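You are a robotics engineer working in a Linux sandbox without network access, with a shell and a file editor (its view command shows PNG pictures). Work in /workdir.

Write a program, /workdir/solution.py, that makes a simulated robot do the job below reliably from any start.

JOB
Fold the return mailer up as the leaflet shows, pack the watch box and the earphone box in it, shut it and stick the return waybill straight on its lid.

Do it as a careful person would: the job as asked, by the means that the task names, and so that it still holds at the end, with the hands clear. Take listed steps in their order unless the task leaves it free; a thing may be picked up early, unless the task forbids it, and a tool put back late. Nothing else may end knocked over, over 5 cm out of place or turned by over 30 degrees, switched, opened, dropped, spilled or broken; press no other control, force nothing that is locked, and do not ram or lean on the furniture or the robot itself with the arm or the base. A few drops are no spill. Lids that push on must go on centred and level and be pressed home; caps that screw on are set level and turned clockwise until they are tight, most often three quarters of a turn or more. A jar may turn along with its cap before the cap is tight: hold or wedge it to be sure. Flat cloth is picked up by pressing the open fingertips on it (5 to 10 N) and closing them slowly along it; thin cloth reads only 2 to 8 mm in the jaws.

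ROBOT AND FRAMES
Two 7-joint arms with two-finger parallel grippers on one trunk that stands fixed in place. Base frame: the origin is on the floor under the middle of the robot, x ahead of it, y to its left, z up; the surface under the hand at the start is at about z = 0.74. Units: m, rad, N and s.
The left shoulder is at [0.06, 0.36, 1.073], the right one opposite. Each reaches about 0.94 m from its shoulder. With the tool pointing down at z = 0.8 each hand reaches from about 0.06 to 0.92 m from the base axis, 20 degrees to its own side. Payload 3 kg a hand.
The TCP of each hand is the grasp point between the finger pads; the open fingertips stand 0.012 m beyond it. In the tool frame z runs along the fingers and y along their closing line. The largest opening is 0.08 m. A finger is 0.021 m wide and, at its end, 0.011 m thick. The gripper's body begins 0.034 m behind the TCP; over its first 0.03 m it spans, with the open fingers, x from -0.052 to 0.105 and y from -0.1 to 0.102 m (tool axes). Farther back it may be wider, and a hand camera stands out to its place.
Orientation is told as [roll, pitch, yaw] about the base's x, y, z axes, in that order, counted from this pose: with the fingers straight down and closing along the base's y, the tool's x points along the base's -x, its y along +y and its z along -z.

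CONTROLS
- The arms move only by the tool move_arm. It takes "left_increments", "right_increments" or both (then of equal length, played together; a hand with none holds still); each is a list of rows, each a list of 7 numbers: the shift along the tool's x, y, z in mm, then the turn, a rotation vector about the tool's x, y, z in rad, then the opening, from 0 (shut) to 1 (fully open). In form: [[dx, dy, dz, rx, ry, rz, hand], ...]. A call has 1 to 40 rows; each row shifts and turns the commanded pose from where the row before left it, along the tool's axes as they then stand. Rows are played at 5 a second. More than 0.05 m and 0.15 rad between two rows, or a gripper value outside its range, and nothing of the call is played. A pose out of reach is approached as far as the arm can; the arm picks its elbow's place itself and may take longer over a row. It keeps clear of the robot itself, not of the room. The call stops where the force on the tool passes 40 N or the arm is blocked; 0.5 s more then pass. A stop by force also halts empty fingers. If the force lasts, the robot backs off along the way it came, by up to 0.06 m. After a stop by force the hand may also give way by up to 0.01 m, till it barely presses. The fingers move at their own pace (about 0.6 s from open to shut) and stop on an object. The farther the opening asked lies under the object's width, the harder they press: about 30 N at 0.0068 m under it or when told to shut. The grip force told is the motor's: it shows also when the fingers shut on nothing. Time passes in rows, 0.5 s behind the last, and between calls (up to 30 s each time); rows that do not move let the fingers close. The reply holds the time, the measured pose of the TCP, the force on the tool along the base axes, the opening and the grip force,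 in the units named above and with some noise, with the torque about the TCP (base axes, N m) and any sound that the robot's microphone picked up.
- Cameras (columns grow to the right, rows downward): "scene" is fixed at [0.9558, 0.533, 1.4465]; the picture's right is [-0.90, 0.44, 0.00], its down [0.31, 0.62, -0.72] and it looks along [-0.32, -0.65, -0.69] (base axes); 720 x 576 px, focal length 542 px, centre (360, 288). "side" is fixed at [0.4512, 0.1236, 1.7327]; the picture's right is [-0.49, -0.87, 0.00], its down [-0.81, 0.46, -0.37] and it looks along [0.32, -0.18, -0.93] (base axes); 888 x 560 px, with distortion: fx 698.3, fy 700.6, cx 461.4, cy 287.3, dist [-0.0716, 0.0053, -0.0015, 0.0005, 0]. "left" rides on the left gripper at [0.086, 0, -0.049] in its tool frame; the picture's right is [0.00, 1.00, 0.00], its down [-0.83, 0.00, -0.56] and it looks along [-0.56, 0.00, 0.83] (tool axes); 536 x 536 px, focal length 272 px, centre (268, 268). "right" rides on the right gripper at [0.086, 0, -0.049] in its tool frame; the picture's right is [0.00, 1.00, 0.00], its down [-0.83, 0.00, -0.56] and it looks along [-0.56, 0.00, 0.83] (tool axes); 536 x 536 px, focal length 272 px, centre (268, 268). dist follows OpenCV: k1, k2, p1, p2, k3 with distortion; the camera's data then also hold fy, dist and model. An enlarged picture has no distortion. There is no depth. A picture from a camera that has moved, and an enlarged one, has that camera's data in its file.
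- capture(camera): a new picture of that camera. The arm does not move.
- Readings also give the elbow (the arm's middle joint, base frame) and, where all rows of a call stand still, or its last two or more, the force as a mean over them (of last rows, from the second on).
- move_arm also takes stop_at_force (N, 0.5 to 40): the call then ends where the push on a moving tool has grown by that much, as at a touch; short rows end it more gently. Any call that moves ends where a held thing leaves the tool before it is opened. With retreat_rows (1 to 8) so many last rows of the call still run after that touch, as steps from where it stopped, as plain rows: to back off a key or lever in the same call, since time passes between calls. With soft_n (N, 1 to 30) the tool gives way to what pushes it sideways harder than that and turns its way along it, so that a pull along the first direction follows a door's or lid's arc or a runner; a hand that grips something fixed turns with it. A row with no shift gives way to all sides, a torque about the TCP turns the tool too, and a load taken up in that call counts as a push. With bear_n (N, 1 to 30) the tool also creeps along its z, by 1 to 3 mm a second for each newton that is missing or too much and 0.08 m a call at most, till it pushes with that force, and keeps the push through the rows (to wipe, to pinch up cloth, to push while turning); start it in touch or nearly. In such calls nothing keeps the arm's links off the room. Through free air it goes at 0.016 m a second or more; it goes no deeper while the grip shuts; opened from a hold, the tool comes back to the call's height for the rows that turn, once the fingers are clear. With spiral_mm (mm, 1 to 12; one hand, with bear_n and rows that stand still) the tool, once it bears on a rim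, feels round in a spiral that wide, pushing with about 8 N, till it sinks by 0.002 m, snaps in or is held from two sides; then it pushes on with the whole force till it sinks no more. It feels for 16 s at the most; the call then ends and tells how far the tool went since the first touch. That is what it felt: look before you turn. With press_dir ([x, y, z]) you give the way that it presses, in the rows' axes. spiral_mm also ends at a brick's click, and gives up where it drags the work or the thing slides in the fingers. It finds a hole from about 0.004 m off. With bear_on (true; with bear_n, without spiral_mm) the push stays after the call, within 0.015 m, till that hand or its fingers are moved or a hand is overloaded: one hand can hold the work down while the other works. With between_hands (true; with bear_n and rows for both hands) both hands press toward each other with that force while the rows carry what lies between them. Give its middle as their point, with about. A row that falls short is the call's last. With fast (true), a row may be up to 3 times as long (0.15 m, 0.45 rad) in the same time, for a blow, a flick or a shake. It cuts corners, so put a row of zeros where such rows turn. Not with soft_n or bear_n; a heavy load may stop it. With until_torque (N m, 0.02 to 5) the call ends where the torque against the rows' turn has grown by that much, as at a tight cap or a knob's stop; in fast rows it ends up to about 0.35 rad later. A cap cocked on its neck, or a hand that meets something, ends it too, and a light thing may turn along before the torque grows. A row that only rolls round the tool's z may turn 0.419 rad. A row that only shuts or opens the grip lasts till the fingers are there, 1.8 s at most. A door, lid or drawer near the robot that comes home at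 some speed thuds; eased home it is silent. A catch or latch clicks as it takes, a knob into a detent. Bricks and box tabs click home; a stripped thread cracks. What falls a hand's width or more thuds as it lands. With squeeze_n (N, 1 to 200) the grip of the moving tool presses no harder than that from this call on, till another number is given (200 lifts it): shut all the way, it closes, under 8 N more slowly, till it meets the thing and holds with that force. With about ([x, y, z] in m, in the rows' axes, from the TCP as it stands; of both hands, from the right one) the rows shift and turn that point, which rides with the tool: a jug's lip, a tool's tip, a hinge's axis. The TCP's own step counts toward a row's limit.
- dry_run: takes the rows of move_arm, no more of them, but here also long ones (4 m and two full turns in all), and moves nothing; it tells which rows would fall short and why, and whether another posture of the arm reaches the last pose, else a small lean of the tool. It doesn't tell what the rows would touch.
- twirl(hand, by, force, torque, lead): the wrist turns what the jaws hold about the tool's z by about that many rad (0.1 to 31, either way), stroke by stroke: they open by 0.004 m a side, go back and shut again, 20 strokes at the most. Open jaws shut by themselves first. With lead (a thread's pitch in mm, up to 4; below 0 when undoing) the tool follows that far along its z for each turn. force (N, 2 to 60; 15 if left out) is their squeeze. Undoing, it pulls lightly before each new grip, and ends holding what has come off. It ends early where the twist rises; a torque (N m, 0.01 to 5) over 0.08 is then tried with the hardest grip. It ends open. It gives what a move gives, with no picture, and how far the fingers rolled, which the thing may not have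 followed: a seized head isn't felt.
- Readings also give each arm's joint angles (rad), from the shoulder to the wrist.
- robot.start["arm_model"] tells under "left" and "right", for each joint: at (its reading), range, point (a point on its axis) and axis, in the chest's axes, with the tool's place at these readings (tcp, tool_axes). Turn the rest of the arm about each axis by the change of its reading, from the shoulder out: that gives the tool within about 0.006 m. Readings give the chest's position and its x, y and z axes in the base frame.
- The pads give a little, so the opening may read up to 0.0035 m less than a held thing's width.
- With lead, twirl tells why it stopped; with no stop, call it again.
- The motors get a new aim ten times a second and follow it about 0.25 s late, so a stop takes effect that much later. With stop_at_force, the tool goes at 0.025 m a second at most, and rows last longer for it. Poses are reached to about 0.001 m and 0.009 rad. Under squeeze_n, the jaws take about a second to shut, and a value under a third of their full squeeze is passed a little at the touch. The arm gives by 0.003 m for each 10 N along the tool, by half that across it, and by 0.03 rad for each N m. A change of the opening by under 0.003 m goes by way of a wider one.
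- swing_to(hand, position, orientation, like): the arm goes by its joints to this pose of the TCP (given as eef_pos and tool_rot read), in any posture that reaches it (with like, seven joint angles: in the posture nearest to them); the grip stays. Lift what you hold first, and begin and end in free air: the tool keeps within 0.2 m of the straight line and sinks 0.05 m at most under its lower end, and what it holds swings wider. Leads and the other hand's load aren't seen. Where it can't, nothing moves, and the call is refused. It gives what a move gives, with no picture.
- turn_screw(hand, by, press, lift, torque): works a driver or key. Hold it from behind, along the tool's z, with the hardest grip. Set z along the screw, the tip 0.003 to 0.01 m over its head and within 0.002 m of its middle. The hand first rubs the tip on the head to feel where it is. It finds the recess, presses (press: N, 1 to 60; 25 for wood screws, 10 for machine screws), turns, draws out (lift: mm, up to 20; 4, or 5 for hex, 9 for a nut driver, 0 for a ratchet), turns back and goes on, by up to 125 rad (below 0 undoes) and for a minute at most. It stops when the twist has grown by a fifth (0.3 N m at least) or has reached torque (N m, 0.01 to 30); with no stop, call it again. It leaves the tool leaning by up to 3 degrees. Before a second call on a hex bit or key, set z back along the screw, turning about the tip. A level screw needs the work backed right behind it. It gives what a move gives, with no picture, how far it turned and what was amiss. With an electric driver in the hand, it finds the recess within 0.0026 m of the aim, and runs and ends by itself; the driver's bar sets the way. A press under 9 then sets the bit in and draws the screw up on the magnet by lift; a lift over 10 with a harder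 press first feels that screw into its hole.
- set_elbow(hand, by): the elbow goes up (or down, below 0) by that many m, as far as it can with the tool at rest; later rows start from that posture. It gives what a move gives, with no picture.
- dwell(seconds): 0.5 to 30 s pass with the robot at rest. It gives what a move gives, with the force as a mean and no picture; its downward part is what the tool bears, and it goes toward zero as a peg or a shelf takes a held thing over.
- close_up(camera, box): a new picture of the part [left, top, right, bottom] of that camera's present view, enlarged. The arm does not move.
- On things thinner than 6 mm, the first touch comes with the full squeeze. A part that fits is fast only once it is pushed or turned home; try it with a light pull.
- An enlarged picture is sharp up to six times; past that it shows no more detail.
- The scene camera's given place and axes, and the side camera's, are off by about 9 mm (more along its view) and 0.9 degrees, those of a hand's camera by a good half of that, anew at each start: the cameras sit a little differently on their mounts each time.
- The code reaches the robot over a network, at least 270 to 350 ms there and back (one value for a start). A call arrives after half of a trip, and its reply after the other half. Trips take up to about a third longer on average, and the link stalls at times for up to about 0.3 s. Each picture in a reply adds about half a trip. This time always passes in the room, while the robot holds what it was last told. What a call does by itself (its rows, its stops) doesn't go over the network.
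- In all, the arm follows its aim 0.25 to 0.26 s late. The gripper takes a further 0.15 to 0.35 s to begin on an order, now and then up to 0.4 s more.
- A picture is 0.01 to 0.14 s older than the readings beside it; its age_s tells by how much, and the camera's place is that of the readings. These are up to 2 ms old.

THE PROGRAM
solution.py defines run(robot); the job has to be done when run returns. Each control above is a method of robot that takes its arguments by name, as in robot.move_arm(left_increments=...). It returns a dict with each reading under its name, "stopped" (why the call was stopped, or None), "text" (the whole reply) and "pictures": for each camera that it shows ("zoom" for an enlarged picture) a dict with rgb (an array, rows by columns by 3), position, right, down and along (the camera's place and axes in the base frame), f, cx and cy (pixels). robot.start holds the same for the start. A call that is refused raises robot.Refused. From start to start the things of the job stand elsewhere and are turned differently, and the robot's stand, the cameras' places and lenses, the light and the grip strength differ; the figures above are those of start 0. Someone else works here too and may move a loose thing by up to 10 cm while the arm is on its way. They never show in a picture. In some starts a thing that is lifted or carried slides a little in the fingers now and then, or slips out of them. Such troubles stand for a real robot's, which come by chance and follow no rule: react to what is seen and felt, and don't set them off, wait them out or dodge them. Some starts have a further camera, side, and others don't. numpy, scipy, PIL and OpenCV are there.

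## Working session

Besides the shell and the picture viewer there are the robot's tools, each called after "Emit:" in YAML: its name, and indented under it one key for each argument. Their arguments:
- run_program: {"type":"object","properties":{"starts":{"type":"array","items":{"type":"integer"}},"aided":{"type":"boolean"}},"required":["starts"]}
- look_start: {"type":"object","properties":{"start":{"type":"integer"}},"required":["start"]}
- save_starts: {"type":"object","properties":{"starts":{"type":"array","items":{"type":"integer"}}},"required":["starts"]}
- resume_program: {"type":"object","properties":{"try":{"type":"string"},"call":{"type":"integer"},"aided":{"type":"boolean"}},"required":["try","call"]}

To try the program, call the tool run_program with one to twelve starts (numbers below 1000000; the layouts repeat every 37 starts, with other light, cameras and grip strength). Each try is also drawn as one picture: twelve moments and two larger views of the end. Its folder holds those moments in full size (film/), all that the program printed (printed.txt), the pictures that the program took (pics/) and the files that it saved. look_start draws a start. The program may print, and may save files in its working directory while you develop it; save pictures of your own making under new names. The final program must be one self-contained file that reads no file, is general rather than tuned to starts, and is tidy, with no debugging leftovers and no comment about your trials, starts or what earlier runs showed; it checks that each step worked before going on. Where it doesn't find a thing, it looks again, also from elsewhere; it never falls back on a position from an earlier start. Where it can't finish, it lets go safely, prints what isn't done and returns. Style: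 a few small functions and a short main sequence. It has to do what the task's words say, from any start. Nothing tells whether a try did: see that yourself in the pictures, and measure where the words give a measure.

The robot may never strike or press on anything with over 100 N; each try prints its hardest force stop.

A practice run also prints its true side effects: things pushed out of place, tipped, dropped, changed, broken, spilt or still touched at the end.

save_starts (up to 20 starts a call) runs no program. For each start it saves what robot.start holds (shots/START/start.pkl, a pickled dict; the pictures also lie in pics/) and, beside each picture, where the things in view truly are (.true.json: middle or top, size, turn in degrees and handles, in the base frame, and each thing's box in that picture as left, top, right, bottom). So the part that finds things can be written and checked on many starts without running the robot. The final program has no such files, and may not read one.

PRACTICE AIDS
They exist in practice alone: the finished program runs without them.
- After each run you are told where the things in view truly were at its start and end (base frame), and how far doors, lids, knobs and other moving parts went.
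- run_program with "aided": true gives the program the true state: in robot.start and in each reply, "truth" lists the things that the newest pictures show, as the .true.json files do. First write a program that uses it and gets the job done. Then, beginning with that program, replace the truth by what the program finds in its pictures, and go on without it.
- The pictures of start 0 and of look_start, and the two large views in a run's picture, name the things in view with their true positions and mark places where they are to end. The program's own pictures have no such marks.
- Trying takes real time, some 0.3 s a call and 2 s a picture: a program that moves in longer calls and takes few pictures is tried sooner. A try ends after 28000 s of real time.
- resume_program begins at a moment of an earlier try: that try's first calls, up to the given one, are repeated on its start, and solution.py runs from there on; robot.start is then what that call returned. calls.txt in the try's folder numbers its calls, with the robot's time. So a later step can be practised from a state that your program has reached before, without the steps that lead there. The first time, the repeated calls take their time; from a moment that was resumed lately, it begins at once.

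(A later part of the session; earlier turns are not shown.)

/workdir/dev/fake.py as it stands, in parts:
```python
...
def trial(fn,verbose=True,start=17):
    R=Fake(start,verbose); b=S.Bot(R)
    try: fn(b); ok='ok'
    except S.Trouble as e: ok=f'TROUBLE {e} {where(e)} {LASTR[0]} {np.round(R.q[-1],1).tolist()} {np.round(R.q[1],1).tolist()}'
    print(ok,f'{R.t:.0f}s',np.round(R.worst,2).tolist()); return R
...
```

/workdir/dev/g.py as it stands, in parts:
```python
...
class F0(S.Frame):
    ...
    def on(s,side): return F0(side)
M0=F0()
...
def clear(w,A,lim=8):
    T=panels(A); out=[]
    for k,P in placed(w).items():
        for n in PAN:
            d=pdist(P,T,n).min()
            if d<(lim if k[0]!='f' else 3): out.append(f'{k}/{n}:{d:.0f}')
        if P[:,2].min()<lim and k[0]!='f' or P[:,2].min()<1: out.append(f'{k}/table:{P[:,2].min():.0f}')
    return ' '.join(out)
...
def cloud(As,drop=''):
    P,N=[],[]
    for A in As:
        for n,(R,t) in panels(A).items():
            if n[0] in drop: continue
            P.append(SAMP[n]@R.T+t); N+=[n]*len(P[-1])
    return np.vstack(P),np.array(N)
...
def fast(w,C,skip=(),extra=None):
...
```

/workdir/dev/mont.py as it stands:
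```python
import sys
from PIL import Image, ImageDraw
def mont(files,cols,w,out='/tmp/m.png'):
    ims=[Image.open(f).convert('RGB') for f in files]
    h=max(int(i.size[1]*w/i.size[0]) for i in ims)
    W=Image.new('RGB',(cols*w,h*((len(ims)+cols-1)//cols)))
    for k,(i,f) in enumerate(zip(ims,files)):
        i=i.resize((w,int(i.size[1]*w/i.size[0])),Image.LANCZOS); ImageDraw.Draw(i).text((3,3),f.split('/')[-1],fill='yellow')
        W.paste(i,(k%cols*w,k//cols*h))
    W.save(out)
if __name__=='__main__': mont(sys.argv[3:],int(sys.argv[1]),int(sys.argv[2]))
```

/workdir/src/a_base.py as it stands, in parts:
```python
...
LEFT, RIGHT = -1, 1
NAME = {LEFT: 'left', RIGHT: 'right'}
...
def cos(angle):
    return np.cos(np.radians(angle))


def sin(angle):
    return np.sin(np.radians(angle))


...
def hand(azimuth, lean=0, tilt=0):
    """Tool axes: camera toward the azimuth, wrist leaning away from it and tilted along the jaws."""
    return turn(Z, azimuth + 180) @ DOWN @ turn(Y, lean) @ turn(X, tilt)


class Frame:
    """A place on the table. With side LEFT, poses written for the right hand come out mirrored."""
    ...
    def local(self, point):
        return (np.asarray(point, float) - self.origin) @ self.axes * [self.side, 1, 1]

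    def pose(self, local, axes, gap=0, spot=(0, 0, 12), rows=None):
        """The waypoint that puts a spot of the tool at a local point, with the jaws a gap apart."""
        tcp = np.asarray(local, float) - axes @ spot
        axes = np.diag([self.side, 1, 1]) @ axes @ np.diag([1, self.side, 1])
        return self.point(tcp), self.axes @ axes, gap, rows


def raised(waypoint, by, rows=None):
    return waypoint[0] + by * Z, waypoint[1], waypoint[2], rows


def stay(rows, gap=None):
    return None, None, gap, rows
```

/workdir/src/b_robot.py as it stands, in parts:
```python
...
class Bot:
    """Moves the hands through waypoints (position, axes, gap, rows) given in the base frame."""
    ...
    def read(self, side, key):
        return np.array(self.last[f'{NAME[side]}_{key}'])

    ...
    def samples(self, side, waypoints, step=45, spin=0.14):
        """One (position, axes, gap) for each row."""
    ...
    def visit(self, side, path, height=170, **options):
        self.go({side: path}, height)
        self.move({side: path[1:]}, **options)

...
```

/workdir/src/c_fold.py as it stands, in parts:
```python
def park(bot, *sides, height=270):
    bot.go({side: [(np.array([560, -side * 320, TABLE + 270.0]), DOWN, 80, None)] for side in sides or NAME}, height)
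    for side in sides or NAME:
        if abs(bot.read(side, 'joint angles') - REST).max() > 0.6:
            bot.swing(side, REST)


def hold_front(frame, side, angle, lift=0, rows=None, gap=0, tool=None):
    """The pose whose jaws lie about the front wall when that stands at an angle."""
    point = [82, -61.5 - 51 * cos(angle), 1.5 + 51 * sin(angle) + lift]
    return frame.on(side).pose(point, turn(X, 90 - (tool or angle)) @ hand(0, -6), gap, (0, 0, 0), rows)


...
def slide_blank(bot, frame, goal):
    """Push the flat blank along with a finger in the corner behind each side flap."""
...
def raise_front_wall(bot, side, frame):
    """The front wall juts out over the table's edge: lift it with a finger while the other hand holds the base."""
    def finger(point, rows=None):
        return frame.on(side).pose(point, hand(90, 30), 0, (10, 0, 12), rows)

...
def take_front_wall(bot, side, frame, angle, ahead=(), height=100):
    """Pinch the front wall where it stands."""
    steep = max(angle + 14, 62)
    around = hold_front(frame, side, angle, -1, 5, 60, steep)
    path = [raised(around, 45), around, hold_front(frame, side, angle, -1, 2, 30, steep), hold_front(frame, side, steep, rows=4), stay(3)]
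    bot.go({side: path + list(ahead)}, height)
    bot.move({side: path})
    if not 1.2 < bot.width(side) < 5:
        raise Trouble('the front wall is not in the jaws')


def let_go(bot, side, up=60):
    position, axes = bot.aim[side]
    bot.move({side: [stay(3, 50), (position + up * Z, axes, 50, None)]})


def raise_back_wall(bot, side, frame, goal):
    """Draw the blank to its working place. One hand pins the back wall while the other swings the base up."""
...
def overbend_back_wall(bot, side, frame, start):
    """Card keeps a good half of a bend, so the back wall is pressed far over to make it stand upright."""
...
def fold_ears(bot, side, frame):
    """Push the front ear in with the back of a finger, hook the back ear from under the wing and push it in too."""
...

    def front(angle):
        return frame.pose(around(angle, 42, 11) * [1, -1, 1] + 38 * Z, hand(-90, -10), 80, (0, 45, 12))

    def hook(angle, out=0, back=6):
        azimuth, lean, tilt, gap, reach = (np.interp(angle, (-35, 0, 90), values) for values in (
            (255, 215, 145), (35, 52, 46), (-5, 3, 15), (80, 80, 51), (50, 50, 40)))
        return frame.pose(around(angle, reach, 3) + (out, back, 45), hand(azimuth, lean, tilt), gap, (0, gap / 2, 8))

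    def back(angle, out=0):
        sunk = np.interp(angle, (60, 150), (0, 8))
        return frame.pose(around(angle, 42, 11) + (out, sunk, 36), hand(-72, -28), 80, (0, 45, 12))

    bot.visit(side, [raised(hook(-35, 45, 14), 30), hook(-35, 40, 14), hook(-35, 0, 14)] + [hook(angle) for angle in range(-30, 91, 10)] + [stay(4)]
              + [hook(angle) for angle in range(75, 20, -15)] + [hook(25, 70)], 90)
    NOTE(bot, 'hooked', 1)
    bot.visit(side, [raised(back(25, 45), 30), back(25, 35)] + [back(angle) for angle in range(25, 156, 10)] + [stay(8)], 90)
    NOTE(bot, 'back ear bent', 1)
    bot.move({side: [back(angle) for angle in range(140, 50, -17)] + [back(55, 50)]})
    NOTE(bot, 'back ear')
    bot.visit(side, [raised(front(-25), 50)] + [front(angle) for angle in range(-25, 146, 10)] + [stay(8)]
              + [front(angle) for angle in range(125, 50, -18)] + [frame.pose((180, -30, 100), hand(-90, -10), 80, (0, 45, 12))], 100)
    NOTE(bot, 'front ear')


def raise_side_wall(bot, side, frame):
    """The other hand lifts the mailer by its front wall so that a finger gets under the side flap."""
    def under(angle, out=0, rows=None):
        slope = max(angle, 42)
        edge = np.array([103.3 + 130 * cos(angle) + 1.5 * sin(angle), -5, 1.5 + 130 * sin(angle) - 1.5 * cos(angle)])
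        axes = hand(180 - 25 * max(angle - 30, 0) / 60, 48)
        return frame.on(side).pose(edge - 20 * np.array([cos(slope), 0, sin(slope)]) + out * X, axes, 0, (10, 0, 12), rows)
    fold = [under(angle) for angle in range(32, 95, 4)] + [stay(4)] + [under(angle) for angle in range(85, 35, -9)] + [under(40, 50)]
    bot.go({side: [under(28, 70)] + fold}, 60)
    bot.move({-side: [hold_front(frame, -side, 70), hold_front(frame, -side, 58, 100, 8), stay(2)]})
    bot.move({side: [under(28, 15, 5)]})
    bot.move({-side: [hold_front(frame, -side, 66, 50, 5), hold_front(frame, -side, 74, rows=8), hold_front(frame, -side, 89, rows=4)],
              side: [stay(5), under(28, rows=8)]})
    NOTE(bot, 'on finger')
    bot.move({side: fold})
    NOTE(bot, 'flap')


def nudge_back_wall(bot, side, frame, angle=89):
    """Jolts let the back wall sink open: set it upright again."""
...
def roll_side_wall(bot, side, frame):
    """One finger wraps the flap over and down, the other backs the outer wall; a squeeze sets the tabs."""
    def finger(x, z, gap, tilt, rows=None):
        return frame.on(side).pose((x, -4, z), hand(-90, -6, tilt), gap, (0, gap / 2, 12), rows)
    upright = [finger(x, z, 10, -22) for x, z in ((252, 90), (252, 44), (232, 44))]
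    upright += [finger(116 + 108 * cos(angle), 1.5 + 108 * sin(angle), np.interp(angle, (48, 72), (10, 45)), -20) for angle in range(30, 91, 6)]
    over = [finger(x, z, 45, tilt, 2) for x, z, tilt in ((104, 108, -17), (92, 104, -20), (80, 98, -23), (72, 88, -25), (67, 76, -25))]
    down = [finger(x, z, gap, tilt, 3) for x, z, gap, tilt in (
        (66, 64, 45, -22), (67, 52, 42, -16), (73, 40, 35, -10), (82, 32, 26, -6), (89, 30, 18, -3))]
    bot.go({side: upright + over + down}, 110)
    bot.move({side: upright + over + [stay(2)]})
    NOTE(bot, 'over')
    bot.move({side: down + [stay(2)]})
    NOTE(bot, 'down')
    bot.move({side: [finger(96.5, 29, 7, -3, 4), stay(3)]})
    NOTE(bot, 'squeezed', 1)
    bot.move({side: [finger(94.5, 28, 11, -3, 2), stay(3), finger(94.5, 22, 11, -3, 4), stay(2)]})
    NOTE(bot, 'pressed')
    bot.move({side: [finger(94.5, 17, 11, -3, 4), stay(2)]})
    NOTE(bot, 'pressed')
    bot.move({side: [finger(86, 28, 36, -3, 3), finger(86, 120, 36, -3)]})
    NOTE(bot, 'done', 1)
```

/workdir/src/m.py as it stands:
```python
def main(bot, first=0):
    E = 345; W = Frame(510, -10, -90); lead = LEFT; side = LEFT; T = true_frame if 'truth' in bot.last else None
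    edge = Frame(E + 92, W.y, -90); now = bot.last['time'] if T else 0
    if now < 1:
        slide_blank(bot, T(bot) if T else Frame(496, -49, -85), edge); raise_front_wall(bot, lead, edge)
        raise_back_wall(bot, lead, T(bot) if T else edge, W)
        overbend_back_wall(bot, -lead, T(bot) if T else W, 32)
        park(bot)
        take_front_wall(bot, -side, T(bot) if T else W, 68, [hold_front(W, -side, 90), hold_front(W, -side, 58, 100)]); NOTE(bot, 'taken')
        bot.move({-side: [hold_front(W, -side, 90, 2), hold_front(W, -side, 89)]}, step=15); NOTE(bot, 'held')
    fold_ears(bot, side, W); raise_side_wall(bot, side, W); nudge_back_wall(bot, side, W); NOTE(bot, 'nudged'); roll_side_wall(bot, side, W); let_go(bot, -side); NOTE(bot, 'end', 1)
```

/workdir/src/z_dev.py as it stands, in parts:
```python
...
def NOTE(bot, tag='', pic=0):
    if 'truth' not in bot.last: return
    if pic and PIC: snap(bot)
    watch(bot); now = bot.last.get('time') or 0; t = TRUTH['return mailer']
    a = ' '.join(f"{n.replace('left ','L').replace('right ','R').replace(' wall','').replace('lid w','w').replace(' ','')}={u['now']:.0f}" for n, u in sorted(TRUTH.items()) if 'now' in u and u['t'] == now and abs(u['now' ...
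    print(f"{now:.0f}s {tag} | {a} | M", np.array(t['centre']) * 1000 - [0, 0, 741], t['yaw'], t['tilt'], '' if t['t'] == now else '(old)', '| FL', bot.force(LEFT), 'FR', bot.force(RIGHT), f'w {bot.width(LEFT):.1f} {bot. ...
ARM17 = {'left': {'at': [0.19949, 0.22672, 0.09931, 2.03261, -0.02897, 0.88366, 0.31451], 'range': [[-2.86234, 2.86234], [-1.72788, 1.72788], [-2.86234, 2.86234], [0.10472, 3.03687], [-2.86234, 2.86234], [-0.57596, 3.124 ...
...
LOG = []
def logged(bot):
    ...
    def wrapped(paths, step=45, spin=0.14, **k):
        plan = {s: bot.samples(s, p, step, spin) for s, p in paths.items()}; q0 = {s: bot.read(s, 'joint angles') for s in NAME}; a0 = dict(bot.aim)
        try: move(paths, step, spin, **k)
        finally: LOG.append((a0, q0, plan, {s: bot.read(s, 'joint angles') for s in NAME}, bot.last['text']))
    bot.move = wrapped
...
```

View /tmp/m.png

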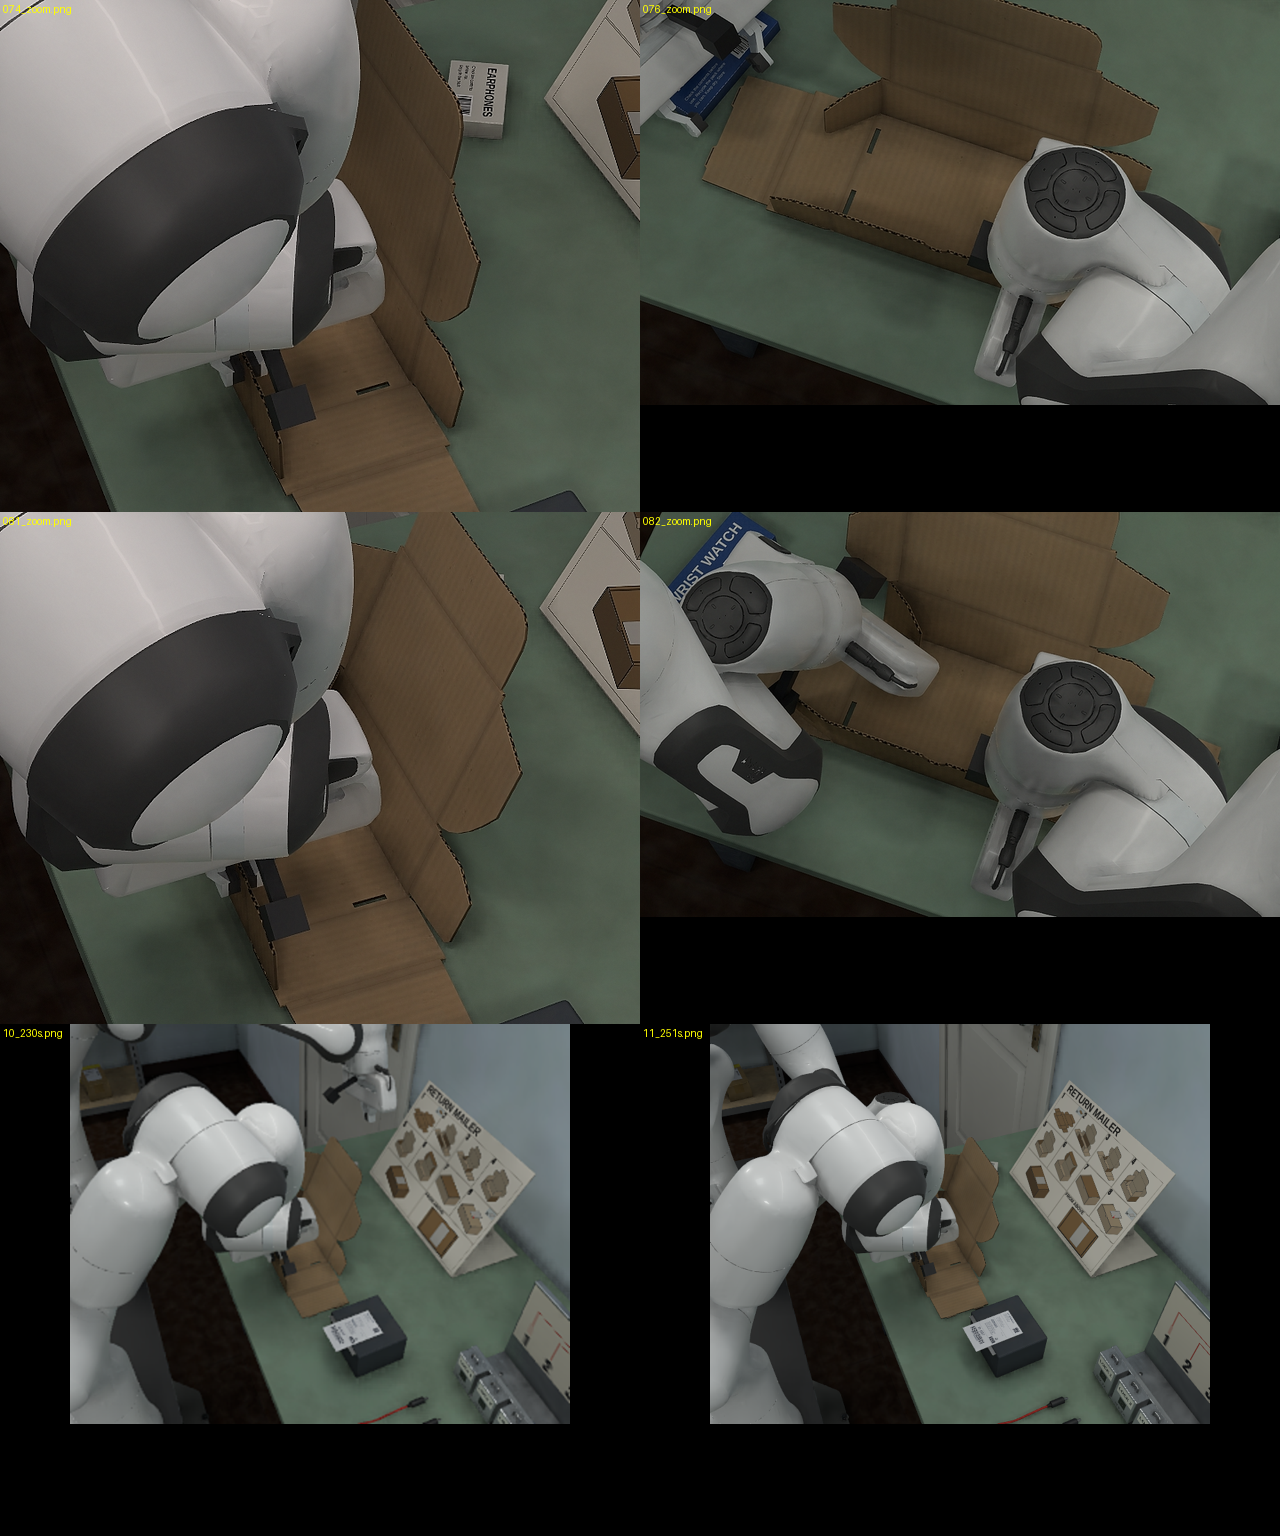

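```bash
cd /workdir; cat dev/fake.py
```

```text
import sys,pickle,json,numpy as np,cv2,traceback
sys.path.insert(0,'/workdir'); import solution as S
from scipy.spatial.transform import Rotation as Rot
BALL=['body']*16+['neck']*4+['block']*2+['cam']*3+(['finger']*3+['plug'])*2+['wrist','wristB','linkA','linkB','linkC','linkD','linkE','fore','fore','flange','elbow','upper']
class Fake:
    class Refused(Exception): pass
    def __init__(s,start=17,verbose=True):
        st=pickle.load(open(f'/workdir/shots/{start}/start.pkl','rb')); st.pop('truth',None); s.start=st; s.v=verbose
        s.arm={h:S.Arm(st,h) for h in S.NAME}; s.q={h:np.array(st[S.NAME[h]+'_joint angles']) for h in S.NAME}
        s.c={h:s.arm[h].forward(s.q[h])[:2] for h in S.NAME}; s.g={h:80 for h in S.NAME}; s.t=0; s.log=[]; s.worst=(9,999); s.start=dict(st,**s.reply())
    def reply(s):
        r={'stopped':None,'time':s.t,'pictures':s.start['pictures']}
        for h,n in S.NAME.items():
            p,R=s.c[h]; r.update({n+'_eef_pos':p/1000,n+'_tool_rot':Rot.from_matrix(R@S.DOWN.T).as_euler('xyz'),n+'_joint angles':s.q[h],n+'_grip_width':max(s.g[h],2.5)/1000,n+'_contact_force':np.zeros(3)})
        return r
    def move_arm(s,**k):
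        rows={h:k[n+'_increments'] for h,n in S.NAME.items() if n+'_increments' in k}; room=(9,); cl=999; fast=0; who=0
        for i in range(len(next(iter(rows.values())))):
            for h,rr in rows.items():
                r=np.array(rr[i]); assert np.linalg.norm(r[:3])<=50 and np.linalg.norm(r[3:6])<=.15,r
                p,R=s.c[h]; s.c[h]=(p+R@r[:3],R@cv2.Rodrigues(r[3:6])[0]); s.g[h]=r[6]*80
                q,e=s.arm[h].solve(s.q[h],*s.c[h]); fast=max(fast,abs(q-s.q[h]).max()); s.q[h]=q; L=s.arm[h].limits; d=np.minimum(q-L[:,0],L[:,1]-q); room=min(room,(round(float(d.min()),2),S.NAME[h][0]+str(d.argmin()+1)))
            a,b=[s.arm[h].balls(s.q[h],s.g[h]) for h in S.NAME]; D=np.linalg.norm(a[:,None,:3]-b[None,:,:3],axis=2)-a[:,None,3]-b[None,:,3]; who=(divmod(int(D.argmin()),len(b)) if D.min()<cl else who); cl=min(cl,D.min()); s.t+=.2; s.log.append(({h:(*s.c[h],s.g[h]/80) for h in S.NAME},where()))
        s.t+=.85; s.worst=(min(s.worst[0],room[0]),min(s.worst[1],cl))
        if s.v and (room[0]<.15 or cl<45 or fast>.35 or s.v>1): print(f'{s.t:.0f}s',where(),'room',room,'clear',round(cl),[BALL[i] for i in who],'fast',round(fast,2),np.round(s.q[-1],1).tolist(),np.round(s.q[1],1).tolist())
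        return s.reply()
    def dwell(s,seconds): s.t+=seconds+.3; return s.reply()
    def swing_to(s,hand,position,orientation,like):
        h=1 if hand=='right' else -1; s.c[h]=(np.array(position)*1000,Rot.from_euler('xyz',orientation).as_matrix()@S.DOWN); s.q[h],e=s.arm[h].solve(np.array(like),*s.c[h],30); s.t+=2.5; s.v and print('  swing',hand,where(),s.q[h].round(1).tolist()); return s.reply()
def where(e=None):
    F=traceback.extract_stack() if e is None else traceback.extract_tb(e.__traceback__)
    return '>'.join(f'{f.name}:{f.lineno}' for f in F if 'solution' in f.filename and f.name not in('move','go','main','run','visit','arrange','swing'))
def trial(fn,verbose=True,start=17):
    R=Fake(start,verbose); b=S.Bot(R)
    try: fn(b); ok='ok'
    except S.Trouble as e: ok=f'TROUBLE {e} {where(e)} {LASTR[0]} {np.round(R.q[-1],1).tolist()} {np.round(R.q[1],1).tolist()}'
    print(ok,f'{R.t:.0f}s',np.round(R.worst,2).tolist()); return R
_reh=S.Bot.rehearse; LASTR=[None]
def _rehearse(s,plan): r=_reh(s,plan); LASTR[0]=np.round(r,2).tolist(); return r
S.Bot.rehearse=_rehearse
```

```bash
cd /workdir; cat > dev/chk.py <<'E'
# offline: travel moves against the card
exec(open('/workdir/dev/g.py').read())
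import inspect
exec(open('/workdir/dev/states.py').read())
_go=S.Bot.go; _move=S.Bot.move; CUR=[None]; COUNT={}
def go(bot,paths,height=170):
    fr=[f for f in inspect.stack() if 'solution' in f.filename and f.function not in('visit','go')][0]
    key=id(fr.frame),fr.function
    if COUNT.get('k')!=key: COUNT.update(k=key,n=0,keep=fr.frame)
    n=COUNT['n']; COUNT['n']+=1; loc=fr.frame.f_locals
    CUR[0]=(fr.function,n,loc.get('frame'),loc.get('side'))
    _go(bot,paths,height); CUR[0]=None
def move(bot,paths,step=45,spin=0.14,**k):
    if CUR[0] and (CUR[0][0],CUR[0][1]) in STATES:
        fn,n,frame,side=CUR[0]; As=STATES[fn,n]
        if side==LEFT: As=[{({'L':'R','R':'L'}.get(k[0],k[0])+k[1:]):v for k,v in A.items()} for A in As]
        C=cloud(As); frame=frame.on(RIGHT)
        for h,p in paths.items():
            r=[(fast((frame.local(P),frame.axes.T@R,g),C),i) for i,(P,R,g) in enumerate(bot.samples(h,p))]
            if min(r)[0][0]<12: print('  CARD',fn,n,S.NAME[h],min(r),'of',len(r))
    _move(bot,paths,step,spin,**k)
S.Bot.go=go; S.Bot.move=move
R=trial(S.main,int(sys.argv[1]) if len(sys.argv)>1 else 0)
E
cat > dev/states.py <<'E'
def B(**k): return [dict(dict(back=b,front=88),**k) for b in (74,82,90)]
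STATES={('overbend_back_wall',0):[dict(front=68,back=b) for b in (28,40)],
('fold_ears',0):B(),('fold_ears',1):B(Rbear=45),('fold_ears',2):B(Rbear=75),
('raise_side_wall',0):B(Rbear=75,Rfear=84),('nudge_back_wall',0):[dict(back=b,front=88,Rbear=80,Rfear=84,Router=42) for b in (66,80)],
('roll_side_wall',0):B(Rbear=80,Rfear=84,Router=42)}
E
python3 dev/chk.py
```

```text
  CARD fold_ears 1 left ((-16.8, 'body/Lwing'), 12) of 19
ok 249s [0.15, 35.13]
```

```bash
cd /workdir; python3 - <<'E'
s=open('src/c_fold.py').read()
s=s.replace("+ [hook(25, 70)], 90)","+ [hook(25, 55), raised(hook(25, 85, -45), 45)], 90)").replace("[raised(back(25, 45), 30), back(25, 35)]","[raised(back(25, 70), 40), back(25, 35)]")
open('src/c_fold.py','w').write(s)
E
./mk; python3 dev/chk.py; cat > /tmp/h.py <<'E'
exec(open('/workdir/dev/g.py').read())
def around(angle, reach, off):
    return np.array([100 + reach * cos(angle) + off * sin(angle), 61.5 - reach * sin(angle) + off * cos(angle), 0])
def back(angle, out=0):
        sunk = np.interp(angle, (60, 150), (0, 8))
        return M0.pose(around(angle, 42, 11) + (out, sunk, 36), hand(-72, -28), 80, (0, 45, 12))
for a in range(25,160,15):
  print(a,[fast(back(a),cloud([dict(back=b,front=88,Rbear=max(a,45))],'L'),skip=[('f+','Rbear')]) for b in (72,80,90)])
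E
python3 /tmp/h.py
```

```text
  CARD fold_ears 1 left ((5.1, 'body2/Lwing'), 13) of 19
ok 249s [0.15, 35.13]
25 [(19.1, 'body/Rbear'), (14.0, 'block/Rwing'), (12.3, 'body2/Rwing')]
40 [(23.4, 'body/Rbear'), (15.7, 'block/Rwing'), (11.3, 'block/Rwing')]
55 [(23.4, 'body/Rbear'), (19.5, 'block/Rwing'), (6.0, 'block/Rwing')]
70 [(20.5, 'cam/Rfear'), (20.5, 'cam/Rfear'), (5.7, 'block/Rwing')]
85 [(9.7, 'cam/Rfear'), (9.7, 'cam/Rfear'), (6.2, 'block/Rwing')]
100 [(-1.1, 'cam/Rfear'), (-1.1, 'cam/Rfear'), (-1.1, 'cam/Rfear')]
115 [(-7.3, 'cam/Rfear'), (-7.3, 'cam/Rfear'), (-7.3, 'cam/Rfear')]
130 [(-12.1, 'cam/Rfear'), (-12.1, 'cam/Rfear'), (-12.1, 'cam/Rfear')]
145 [(-14.4, 'cam/Rfear'), (-14.4, 'cam/Rfear'), (-14.4, 'cam/Rfear')]
```

```bash
cd /workdir; python3 - <<'E'
s=open('src/c_fold.py').read()
a=s.index("    bot.visit(side, [raised(hook(-35, 45, 14)"); b=s.index('def raise_side_wall')
s=s[:a]+'''    bot.visit(side, [raised(hook(-35, 45, 14), 30), hook(-35, 40, 14), hook(-35, 0, 14)] + [hook(angle) for angle in range(-30, 91, 10)]
              + [stay(4)] + [hook(angle) for angle in range(75, 20, -15)] + [hook(25, 55), raised(hook(25, 75, -60), 55)], 90)
    NOTE(bot, 'hooked')
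    bot.visit(side, [raised(front(-25), 50)] + [front(angle) for angle in range(-25, 146, 10)] + [stay(8)]
              + [front(angle) for angle in range(135, 60, -10)] + [front(60, 45)], 100)
    NOTE(bot, 'front ear')
    bot.visit(side, [raised(back(25, 45), 35), back(25, 30)] + [back(angle) for angle in range(25, 156, 10)] + [stay(8)], 60)
    NOTE(bot, 'back ear bent', 1)
    bot.move({side: [back(angle) for angle in range(145, 60, -10)] + [back(60, 60)]})
    NOTE(bot, 'back ear')


'''+s[b:]
s=s.replace("""    def front(angle):
        return frame.pose(around(angle, 42, 11) * [1, -1, 1] + 38 * Z,""","""    def front(angle, out=0):
        return frame.pose(around(angle, 42, 11) * [1, -1, 1] + (out, 0, 38),""")
open('src/c_fold.py','w').write(s)
s=open('dev/states.py').read().replace("('fold_ears',2):B(Rbear=75)","('fold_ears',2):B(Rbear=45,Rfear=84)"); open('dev/states.py','w').write(s)
E
./mk; python3 dev/chk.py; sed -i 's/front=88,Rbear/front=88,Rfear=84,Rbear/' /tmp/h.py; python3 /tmp/h.py
```

```text
  CARD raise_side_wall 0 left ((4.3, 'body2/Lwing'), 5) of 21
ok 255s [0.08, 35.13]
25 [(19.1, 'body/Rfear'), (14.0, 'block/Rwing'), (12.3, 'body2/Rwing')]
40 [(14.7, 'body/Rfear'), (14.7, 'body/Rfear'), (11.3, 'block/Rwing')]
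55 [(11.2, 'body/Rfear'), (11.2, 'body/Rfear'), (6.0, 'block/Rwing')]
70 [(9.5, 'body/Rfear'), (9.5, 'body/Rfear'), (5.7, 'block/Rwing')]
85 [(5.8, 'f+1/Rfear'), (5.8, 'f+1/Rfear'), (5.8, 'f+1/Rfear')]
100 [(6.5, 'f+1/Rfear'), (6.5, 'f+1/Rfear'), (3.8, 'block/Rwing')]
115 [(11.2, 'f+1/Rfear'), (11.2, 'f+1/Rfear'), (-1.1, 'block/Rwing')]
130 [(16.6, 'body/Rfear'), (9.5, 'block/Rwing'), (-4.8, 'block/Rwing')]
145 [(17.3, 'block/Rwing'), (3.3, 'block/Rwing'), (-8.1, 'block/Rwing')]
```

```bash
cd /workdir; python3 - <<'E'
s=open('src/c_fold.py').read()
s=s.replace("""        sunk = np.interp(angle, (60, 150), (0, 8))
        return frame.pose(around(angle, 42, 11) + (out, sunk, 36), hand(-72, -28), 80, (0, 45, 12))""","""        sunk, azimuth = (np.interp(angle, (60, 150), values) for values in ((0, 6), (-74, -86)))
        return frame.pose(around(angle, 42, 11) + (out, sunk, 37), hand(azimuth, -28), 80, (0, 45, 12))""").replace("+ [back(60, 60)]","+ [back(60, 60), raised(back(70, 110), 30)]")
open('src/c_fold.py','w').write(s)
s=open('/tmp/h.py').read()
s=s.replace("""        sunk = np.interp(angle, (60, 150), (0, 8))
        return M0.pose(around(angle, 42, 11) + (out, sunk, 36), hand(-72, -28), 80, (0, 45, 12))""","""        sunk, azimuth = (np.interp(angle, (60, 150), values) for values in ((0, 6), (-74, -86)))
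        return M0.pose(around(angle, 42, 11) + (out, sunk, 37), hand(azimuth, -28), 80, (0, 45, 12))""")
open('/tmp/h.py','w').write(s)
E
./mk; python3 dev/chk.py; python3 /tmp/h.py
```

```text
ok 256s [0.09, 35.13]
25 [(19.9, 'body/Rbear'), (14.7, 'block/Rwing'), (12.5, 'body2/Rwing')]
40 [(16.3, 'body/Rfear'), (16.3, 'body/Rfear'), (11.9, 'block/Rwing')]
55 [(12.9, 'body/Rfear'), (12.9, 'body/Rfear'), (6.6, 'block/Rwing')]
70 [(11.1, 'f+2/Rfear'), (11.1, 'f+2/Rfear'), (7.3, 'block/Rwing')]
85 [(5.9, 'f+1/Rfear'), (5.9, 'f+1/Rfear'), (5.9, 'f+1/Rfear')]
100 [(6.7, 'f+1/Rfear'), (6.7, 'f+1/Rfear'), (6.7, 'f+1/Rfear')]
115 [(10.4, 'f+1/Rfear'), (10.4, 'f+1/Rfear'), (8.5, 'block/Rwing')]
130 [(15.5, 'cam/Rfear'), (15.5, 'cam/Rfear'), (4.6, 'block/Rwing')]
145 [(3.4, 'cam/Rfear'), (3.4, 'cam/Rfear'), (-0.5, 'block/Rwing')]
```

Emit:
resume_program:
  try: "039_start17"
  call: 48
  aided: true

```text
start 17: the program ran to its end; ended at 272 s after 36 calls; force stops 0; side effects: none; picture: runs/041_start17/film.png
truly, at the start (base frame, m): return mailer middle [0.496, -0.049, 0.741], turned -85.0 degrees; watch box middle [0.57, 0.255, 0.749], turned -16.0 degrees; return mailer inside top [0.5, -0.049, 0.743], turned -85.0 degrees; earphone box middle [0.752, 0.164, 0.749], turned -120.0 degrees; return waybill middle [0.515, -0.358, 0.815], turned -88.0 degrees; return mailer left back ear middle [0.576, 0.086, 0.741], turned to 0.0 degrees (shut 90.0, open 0.0); return mailer left lid wing middle [0.67, 0.083, 0.741], turned to 0.0 degrees (shut 90.0, open 0.0); return mailer left inner wall middle [0.477, 0.154, 0.741], turned to 0.0 degrees (shut 90.0, open 0.0); return mailer left wall top middle [0.48, 0.12, 0.741], turned to 0.0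 degrees (shut 90.0, open 0.0); return mailer left outer wall middle [0.484, 0.086, 0.741], turned to 0.0 degrees (shut 90.0, open 0.0); label feeder middle [0.547, -0.357, 0.777], turned -88.0 degrees; return mailer right inner wall middle [0.514, -0.252, 0.741], turned to 0.0 degrees (shut 90.0, open 0.0); return mailer right wall top middle [0.511, -0.218, 0.741], turned to 0.0 degrees (shut 90.0, open 0.0); return mailer lid middle [0.68, -0.032, 0.741], turned to -0.0 degrees (shut 90.0, open 0.0); return mailer right outer wall middle [0.508, -0.183, 0.741], turned to 0.0 degrees (shut 90.0, open 0.0); return mailer back wall middle [0.589, -0.04, 0.741], turned to -0.0 degrees (shut 90.0, open 0.0)
truly, at the end (base frame, m): return mailer middle [0.509, -0.009, 0.741], turned -90.0 degrees; watch box middle [0.57, 0.255, 0.749], turned -16.0 degrees; return mailer inside top [0.513, -0.009, 0.743], turned -90.0 degrees; earphone box middle [0.758, 0.171, 0.749], turned -119.0 degrees; return waybill middle [0.515, -0.358, 0.815], turned -88.0 degrees; return mailer left wall top middle [0.509, 0.091, 0.806], turned to 70.3 degrees (shut 90.0, open 0.0); return mailer left lid wing middle [0.584, 0.106, 0.865], turned to -0.8 degrees (shut 90.0, open 0.0); return mailer right front ear middle [0.447, -0.137, 0.772], turned to 0.0 degrees (shut 90.0, open 0.0); return mailer left inner wall middle [0.509, 0.085, 0.776], turned to 104.9 degrees (shut 90.0, open 0.0); return mailer left outer wall middle [0.509, 0.094, 0.773], turned to 89.6 degrees (shut 90.0, open 0.0); return mailer left front ear middle [0.474, 0.091, 0.772], turned to 89.5 degrees (shut 90.0, open 0.0); return mailer left back ear middle [0.546, 0.091, 0.774], turned to 89.5 degrees (shut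 90.0, open 0.0); return mailer front wall middle [0.447, -0.01, 0.773], turned to 88.5 degrees (shut 90.0, open 0.0); return mailer lid middle [0.583, -0.009, 0.864], turned to 0.3 degrees (shut 90.0, open 0.0); return mailer right outer wall middle [0.509, -0.144, 0.742], turned to 0.2 degrees (shut 90.0, open 0.0); return mailer right lid wing middle [0.583, -0.125, 0.865], turned to 0.6 degrees (shut 90.0, open 0.0)
truly, parts that move: return mailer left back ear turns from 90 (shut) to 0 (open) degrees: 0 at the start, -7 to 149.4 on the way, 89.5 at the end; return mailer left lid wing turns from 90 (shut) to 0 (open) degrees: 0 at the start, -0.9 to 0.3 on the way, -0.8 at the end; return mailer left inner wall turns from 90 (shut) to 0 (open) degrees: 0 at the start, 0 to 109.2 on the way, 104.9 at the end; return mailer left wall top turns from 90 (shut) to 0 (open) degrees: 0 at the start, -0.2 to 91.6 on the way, 70.3 at the end; return mailer left outer wall turns from 90 (shut) to 0 (open) degrees: 0 at the start, -1.1 to 90.4 on the way, 89.6 at the end; return mailer right inner wall turns from 90 (shut) to 0 (open) degrees: 0 at the start, 0 to 0 on the way, 0 at the end; return mailer right wall top turns from 90 (shut) to 0 (open) degrees: 0 at the start, 0 to 0.1 on the way, 0.1 at the end; return mailer lid turns from 90 (shut) to 0 (open) degrees: -0 at the start, -0.5 to 0.7 on the way, 0.3 at the end
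175s hooked | back=80 front=88 Rbackear=-7 | M [510. -10.   2.] -90.0 1  | FL [-0.9  0.1  0. ] FR [-0.2 -1.2  0. ] w 71.0 2.5 
188s front ear | front=88 Lbackear=45 Lfrontear=84 Rbackear=-7 | M [510. -10.   2.] -90.0 1  | FL [-0.2  0.   0.4] FR [0.  0.2 0.1] w 79.8 2.5 
200s back ear bent | back=75 front=88 Lbackear=149 Lfrontear=84 | M [511. -10.   2.] -90.0 1  | FL [-0.2  0.6  0.1] FR [ 0.3 -0.7  0.1] w 79.7 2.5 
206s back ear | back=70 front=88 Lbackear=71 Rbackear=-7 | M [510. -10.   2.] -90.0 1  | FL [-0.4 -0.7  0. ] FR [-0.9 -0.5  1. ] w 79.8 2.5 
221s on finger | front=88 Lbackear=71 Lfrontear=72 Linner=13 Louter=14 Lwalltop=14 Rbackear=-6 | M [511. -11.   1.] -91.0 0  | FL [-0.2  2.   0. ] FR [ 0.6 -2.9  0.5] w 0.2 2.8 
228s flap | back=72 front=89 Lfrontear=84 Louter=37 Lwalltop=13 Rbackear=-6 | M [509. -10.   1.] -90.0 0  | FL [ 0.1  0.3 -0.1] FR [ 0.2 -0.4  0.3] w 0.2 2.4 
240s nudged | back=84 front=89 Lfrontear=84 Rbackear=-6 | M [509. -10.   1.] -90.0 0  | FL [-0.8 -0.3 -1.1] FR [ 0.7 -0.3  0.3] w 0.2 2.4 
249s over | back=83 front=89 Lbackear=90 Lfrontear=90 Linner=12 Louter=90 Lwalltop=63 | M [509. -10.   1.] -90.0 0  | FL [0.1 0.  2.2] FR [-0.  -0.2 -0.8] w 45.0 2.4 
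254s down | back=85 front=89 Lbackear=89 Lfrontear=90 Linner=72 Louter=89 Lwalltop=92 | M [509.  -9.   1.] -90.0 0  | FL [-0.9 -2.9  3.6] FR [ 0.5  3.1 -0.9] w 19.0 2.4 
257s squeezed | back=84 front=89 Lbackear=90 Lfrontear=90 Linner=109 Louter=90 Lwalltop=69 | M [509. -10.   1.] -90.0 0  | FL [ 0.9 -2.1  8. ] FR [0.9 0.7 1.3] w 9.4 2.4 
262s pressed | back=84 front=89 Lbackear=90 Lfrontear=90 Linner=105 Louter=90 Lwalltop=70 | M [509. -10.   1.] -90.0 0  | FL [-2.8 -0.6 10. ] FR [ 0.6  0.9 -0.2] w 11.9 2.4 
264s pressed | back=84 front=89 Lbackear=90 Lfrontear=90 Linner=105 Louter=90 Lwalltop=70 | M [509. -10.   1.] -90.0 0  | FL [-3.1 -0.4 15.1] FR [ 1.   0.9 -0.9] w 11.9 2.4 
266s done | front=89 Lbackear=90 Lfrontear=90 Linner=105 Louter=90 Lwalltop=70 | M [509. -10.   1.] -90.0 0  | FL [-0.1 -0.1 -0.1] FR [0.4 1.2 0.2] w 35.8 2.4 
270s end | front=88 Lbackear=90 Lfrontear=90 Linner=105 Louter=90 Lwalltop=70 | M [509.  -9.   0.] -90.0 0  | FL [-0.1 -0.3  0. ] FR [0.7 0.3 0.1] w 35.8 49.8
```

```bash
cd /workdir; python3 - <<'E'
import pickle
L=pickle.load(open('runs/041_start17/moves.pkl','rb'))
for l in L[-8:]:
    t=l[4]; print([x for x in t.split('\n') if not any(k in x for k in('left_','right_','chest'))])
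E
tail -12 runs/041_start17/calls.txt; python3 dev/mont.py 2 640 $(ls runs/041_start17/pics/*zoom.png | tail -4)
```

```text
['time: 243.0', "left joints allow a turn about the tool's z of: [4.538, -2.793]"]
['time: 249.4', "left joints allow a turn about the tool's z of: [4.887, -2.618]"]
['time: 253.7', "left joints allow a turn about the tool's z of: [5.061, -2.094]"]
['time: 257.4', "left joints allow a turn about the tool's z of: [5.061, -2.094]"]
['time: 262.4', "left joints allow a turn about the tool's z of: [5.061, -2.094]"]
['time: 264.5', "left joints allow a turn about the tool's z of: [5.061, -2.094]"]
['time: 266.5', "left joints allow a turn about the tool's z of: [4.887, -2.269]"]
['time: 270.4', "right joints allow a turn about the tool's z of: [3.142, -3.491]"]
73 253.7 s move_arm
74 257.4 s move_arm
75 257.8 s close_up
76 258.3 s close_up
77 262.4 s move_arm
78 264.5 s move_arm
79 266.5 s move_arm
80 266.9 s close_up
81 267.4 s close_up
82 270.4 s move_arm
83 270.8 s close_up
84 271.3 s close_up
```

View /tmp/m.png

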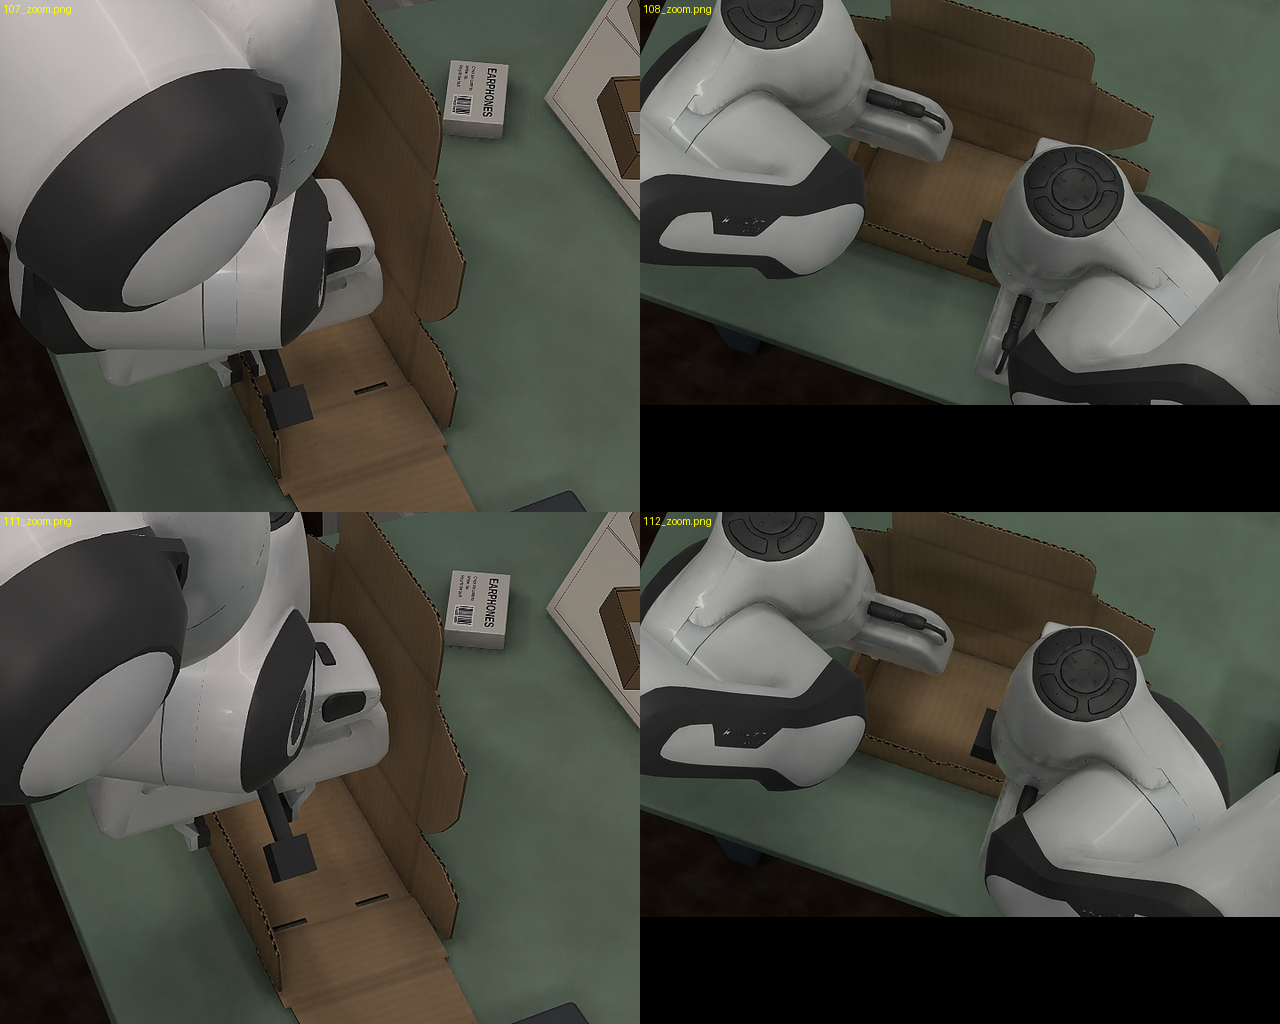

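```bash
cd /workdir; python3 - <<'E'
s=open('src/c_fold.py').read()
a=s.index("    bot.move({side: [finger(96.5, 29, 7, -3, 4)")
s=s[:a]+'''    seat_tabs(bot, side, frame)


def seat_tabs(bot, side, frame):
    def astride(z, gap, rows=None, x=100):
        return frame.on(side).pose((x, -4, z), hand(-90, -6), gap, rows=rows)
    bot.move({side: [astride(27, 12, 3, 99), stay(4, 0)]})
    NOTE(bot, 'squeezed')
    bot.move({side: [astride(22, 0, 4), stay(2)]})
    NOTE(bot, 'pressed')
    bot.move({side: [astride(15, 0, 5), stay(2)]})
    NOTE(bot, 'pressed')
    bot.move({side: [stay(3, 30), astride(28, 30, 3), astride(110, 30)]})
    NOTE(bot, 'done')
'''
s=s.replace('''def raise_side_wall(bot, side, frame):''','''def raise_side_wall(bot, side, frame, slack):''')
s=s.replace('''    bot.move({-side: [hold_front(frame, -side, 70), hold_front(frame, -side, 58, 100, 8), stay(2)]})''','''    bot.move({-side: [hold_front(frame, -side, 89 - 19 * slack), hold_front(frame, -side, 89 - 31 * slack, 82 + 18 * slack, 8), stay(2)]})''')
s=s.replace('''[hold_front(frame, -side, 66, 50, 5), hold_front(frame, -side, 74, rows=8), hold''','''[hold_front(frame, -side, 89 - 23 * slack, 50, 5), hold_front(frame, -side, 89 - 15 * slack, rows=8), hold''')
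open('src/c_fold.py','w').write(s)
s=open('src/z_dev.py').read()
s=s.replace("bot.last.get('sound', '') or ''","SOUND[:]; SOUND.clear(); 0").replace("print(f\"{now:.0f}s {tag}","(lambda *a: print(*a))(f\"{now:.0f}s {tag}") if 0 else s
s=s.replace("        finally: LOG.append(","        finally: [print('   >>', x) for x in bot.last['text'].split('\\n') if not any(k in x for k in ('left', 'right', 'chest', 'time:', 'stops so')) or 'click' in x]; LOG.append(")
open('src/z_dev.py','w').write(s)
open('src/m.py','w').write('''def main(bot, first=0):
    E = 345; W = Frame(510, -10, -90); lead = LEFT; side = LEFT; T = true_frame if 'truth' in bot.last else None
    edge = Frame(E + 92, W.y, -90); now = bot.last['time'] if T else 0
    if now < 1:
        slide_blank(bot, T(bot) if T else Frame(496, -49, -85), edge); raise_front_wall(bot, lead, edge)
        raise_back_wall(bot, lead, T(bot) if T else edge, W)
        overbend_back_wall(bot, -lead, T(bot) if T else W, 32)
        park(bot)
        take_front_wall(bot, -side, T(bot) if T else W, 68, [hold_front(W, -side, 90), hold_front(W, -side, 58, 100)]); NOTE(bot, 'taken')
        bot.move({-side: [hold_front(W, -side, 90, 2), hold_front(W, -side, 89)]}, step=15); NOTE(bot, 'held')
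        fold_ears(bot, side, W); raise_side_wall(bot, side, W, 1); nudge_back_wall(bot, side, W); NOTE(bot, 'nudged'); roll_side_wall(bot, side, W)
    else: seat_tabs(bot, side, W)
    let_go(bot, -side); park(bot); NOTE(bot, 'end', 1)
    side = RIGHT; V = Frame(510, 50, -90)
    take_front_wall(bot, -side, T(bot) if T else W, 88, [hold_front(V, -side, 89), hold_front(V, -side, 89, 82)]); NOTE(bot, 'taken')
    bot.move({-side: [hold_front(V, -side, 89, 2), hold_front(V, -side, 89)]}, step=15); NOTE(bot, 'held')
    fold_ears(bot, side, V); raise_side_wall(bot, side, V, 0); nudge_back_wall(bot, side, V); NOTE(bot, 'nudged'); roll_side_wall(bot, side, V)
    let_go(bot, -side); park(bot); NOTE(bot, 'end', 1)
''')
s=open('src/c_fold.py').read()
s=s.replace("steep = max(angle + 14, 62)","steep = np.clip(angle + 14, 62, 89)")
s=s.replace("NOTE(bot, 'back ear bent', 1)","NOTE(bot, 'back ear bent')")
open('src/c_fold.py','w').write(s)
E
./mk; python3 dev/chk.py 1 | grep -v swing
```

```text
21s raise_front_wall:339 room (0.29, 'l4') clear 43 ['neck', 'linkB'] fast 0.13 [0.4, 0.1, 0.5, 2.7, -1.6, 0.5, -0.7] [0.2, 0.4, 0.3, 2.1, 0.2, 1.0, 0.5]
34s raise_front_wall:341 room (0.3, 'l4') clear 35 ['body', 'cam'] fast 0.14 [0.4, 0.1, 0.5, 2.7, -1.6, 0.5, -0.7] [0.3, 0.7, 0.3, 2.0, 0.1, 0.9, 0.4]
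182s fold_ears:429 room (0.09, 'l6') clear 151 ['body', 'block'] fast 0.49 [0.9, 0.6, -0.8, 2.4, -1.1, -0.5, 1.2] [-0.4, 0.6, 0.9, 2.4, -1.0, 0.4, -0.3]
198s fold_ears:431 room (0.13, 'l6') clear 63 ['body', 'block'] fast 0.1 [0.3, 0.4, -0.2, 2.6, -0.4, -0.4, 0.3] [-0.4, 0.6, 0.9, 2.4, -1.0, 0.4, -0.3]
247s roll_side_wall:476>seat_tabs:482 room (0.68, 'l4') clear 43 ['body', 'block'] fast 0.03 [0.9, 0.5, -0.3, 2.3, 0.3, 0.2, 0.4] [-0.4, 0.6, 0.8, 2.4, -0.9, 0.4, -0.3]
249s roll_side_wall:476>seat_tabs:484 room (0.69, 'l4') clear 43 ['body', 'block'] fast 0.0 [0.9, 0.5, -0.3, 2.3, 0.3, 0.2, 0.4] [-0.4, 0.6, 0.8, 2.4, -0.9, 0.4, -0.3]
251s roll_side_wall:476>seat_tabs:486 room (0.69, 'l4') clear 44 ['body', 'block'] fast 0.0 [0.9, 0.5, -0.2, 2.3, 0.3, 0.2, 0.4] [-0.4, 0.6, 0.8, 2.4, -0.9, 0.4, -0.3]
253s roll_side_wall:476>seat_tabs:488 room (0.65, 'l4') clear 44 ['body', 'block'] fast 0.11 [1.0, 0.3, -0.4, 2.4, 0.1, 0.4, 0.5] [-0.4, 0.6, 0.8, 2.4, -0.9, 0.4, -0.3]
304s fold_ears:429 room (0.12, 'r6') clear 151 ['block', 'body'] fast 0.33 [0.2, 0.3, 0.3, 2.6, -0.1, 0.2, -1.0] [1.0, 0.6, -0.8, 2.3, -1.2, -0.5, 1.3]
318s fold_ears:431 room (0.13, 'r6') clear 63 ['block', 'body'] fast 0.07 [0.2, 0.3, 0.3, 2.6, -0.1, 0.2, -1.0] [0.7, 0.5, -0.6, 2.6, -0.7, -0.4, 0.7]
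366s roll_side_wall:476>seat_tabs:482 room (0.75, 'r4') clear 44 ['block', 'body'] fast 0.02 [0.1, 0.3, 0.3, 2.6, -0.1, 0.2, -1.0] [0.6, 0.5, 0.0, 2.3, -0.3, 0.3, 0.8]
368s roll_side_wall:476>seat_tabs:484 room (0.77, 'r4') clear 44 ['block', 'body'] fast 0.0 [0.1, 0.3, 0.3, 2.6, -0.1, 0.2, -1.0] [0.6, 0.5, 0.0, 2.3, -0.3, 0.3, 0.8]
370s roll_side_wall:476>seat_tabs:486 room (0.77, 'r4') clear 44 ['block', 'body'] fast 0.0 [0.1, 0.3, 0.3, 2.6, -0.1, 0.2, -1.0] [0.6, 0.5, 0.0, 2.3, -0.3, 0.3, 0.8]
372s roll_side_wall:476>seat_tabs:488 room (0.73, 'r4') clear 44 ['block', 'body'] fast 0.11 [0.1, 0.3, 0.3, 2.6, -0.1, 0.2, -1.0] [0.5, 0.3, 0.1, 2.3, -0.2, 0.5, 0.8]
ok 379s [0.09, 35.13]
```

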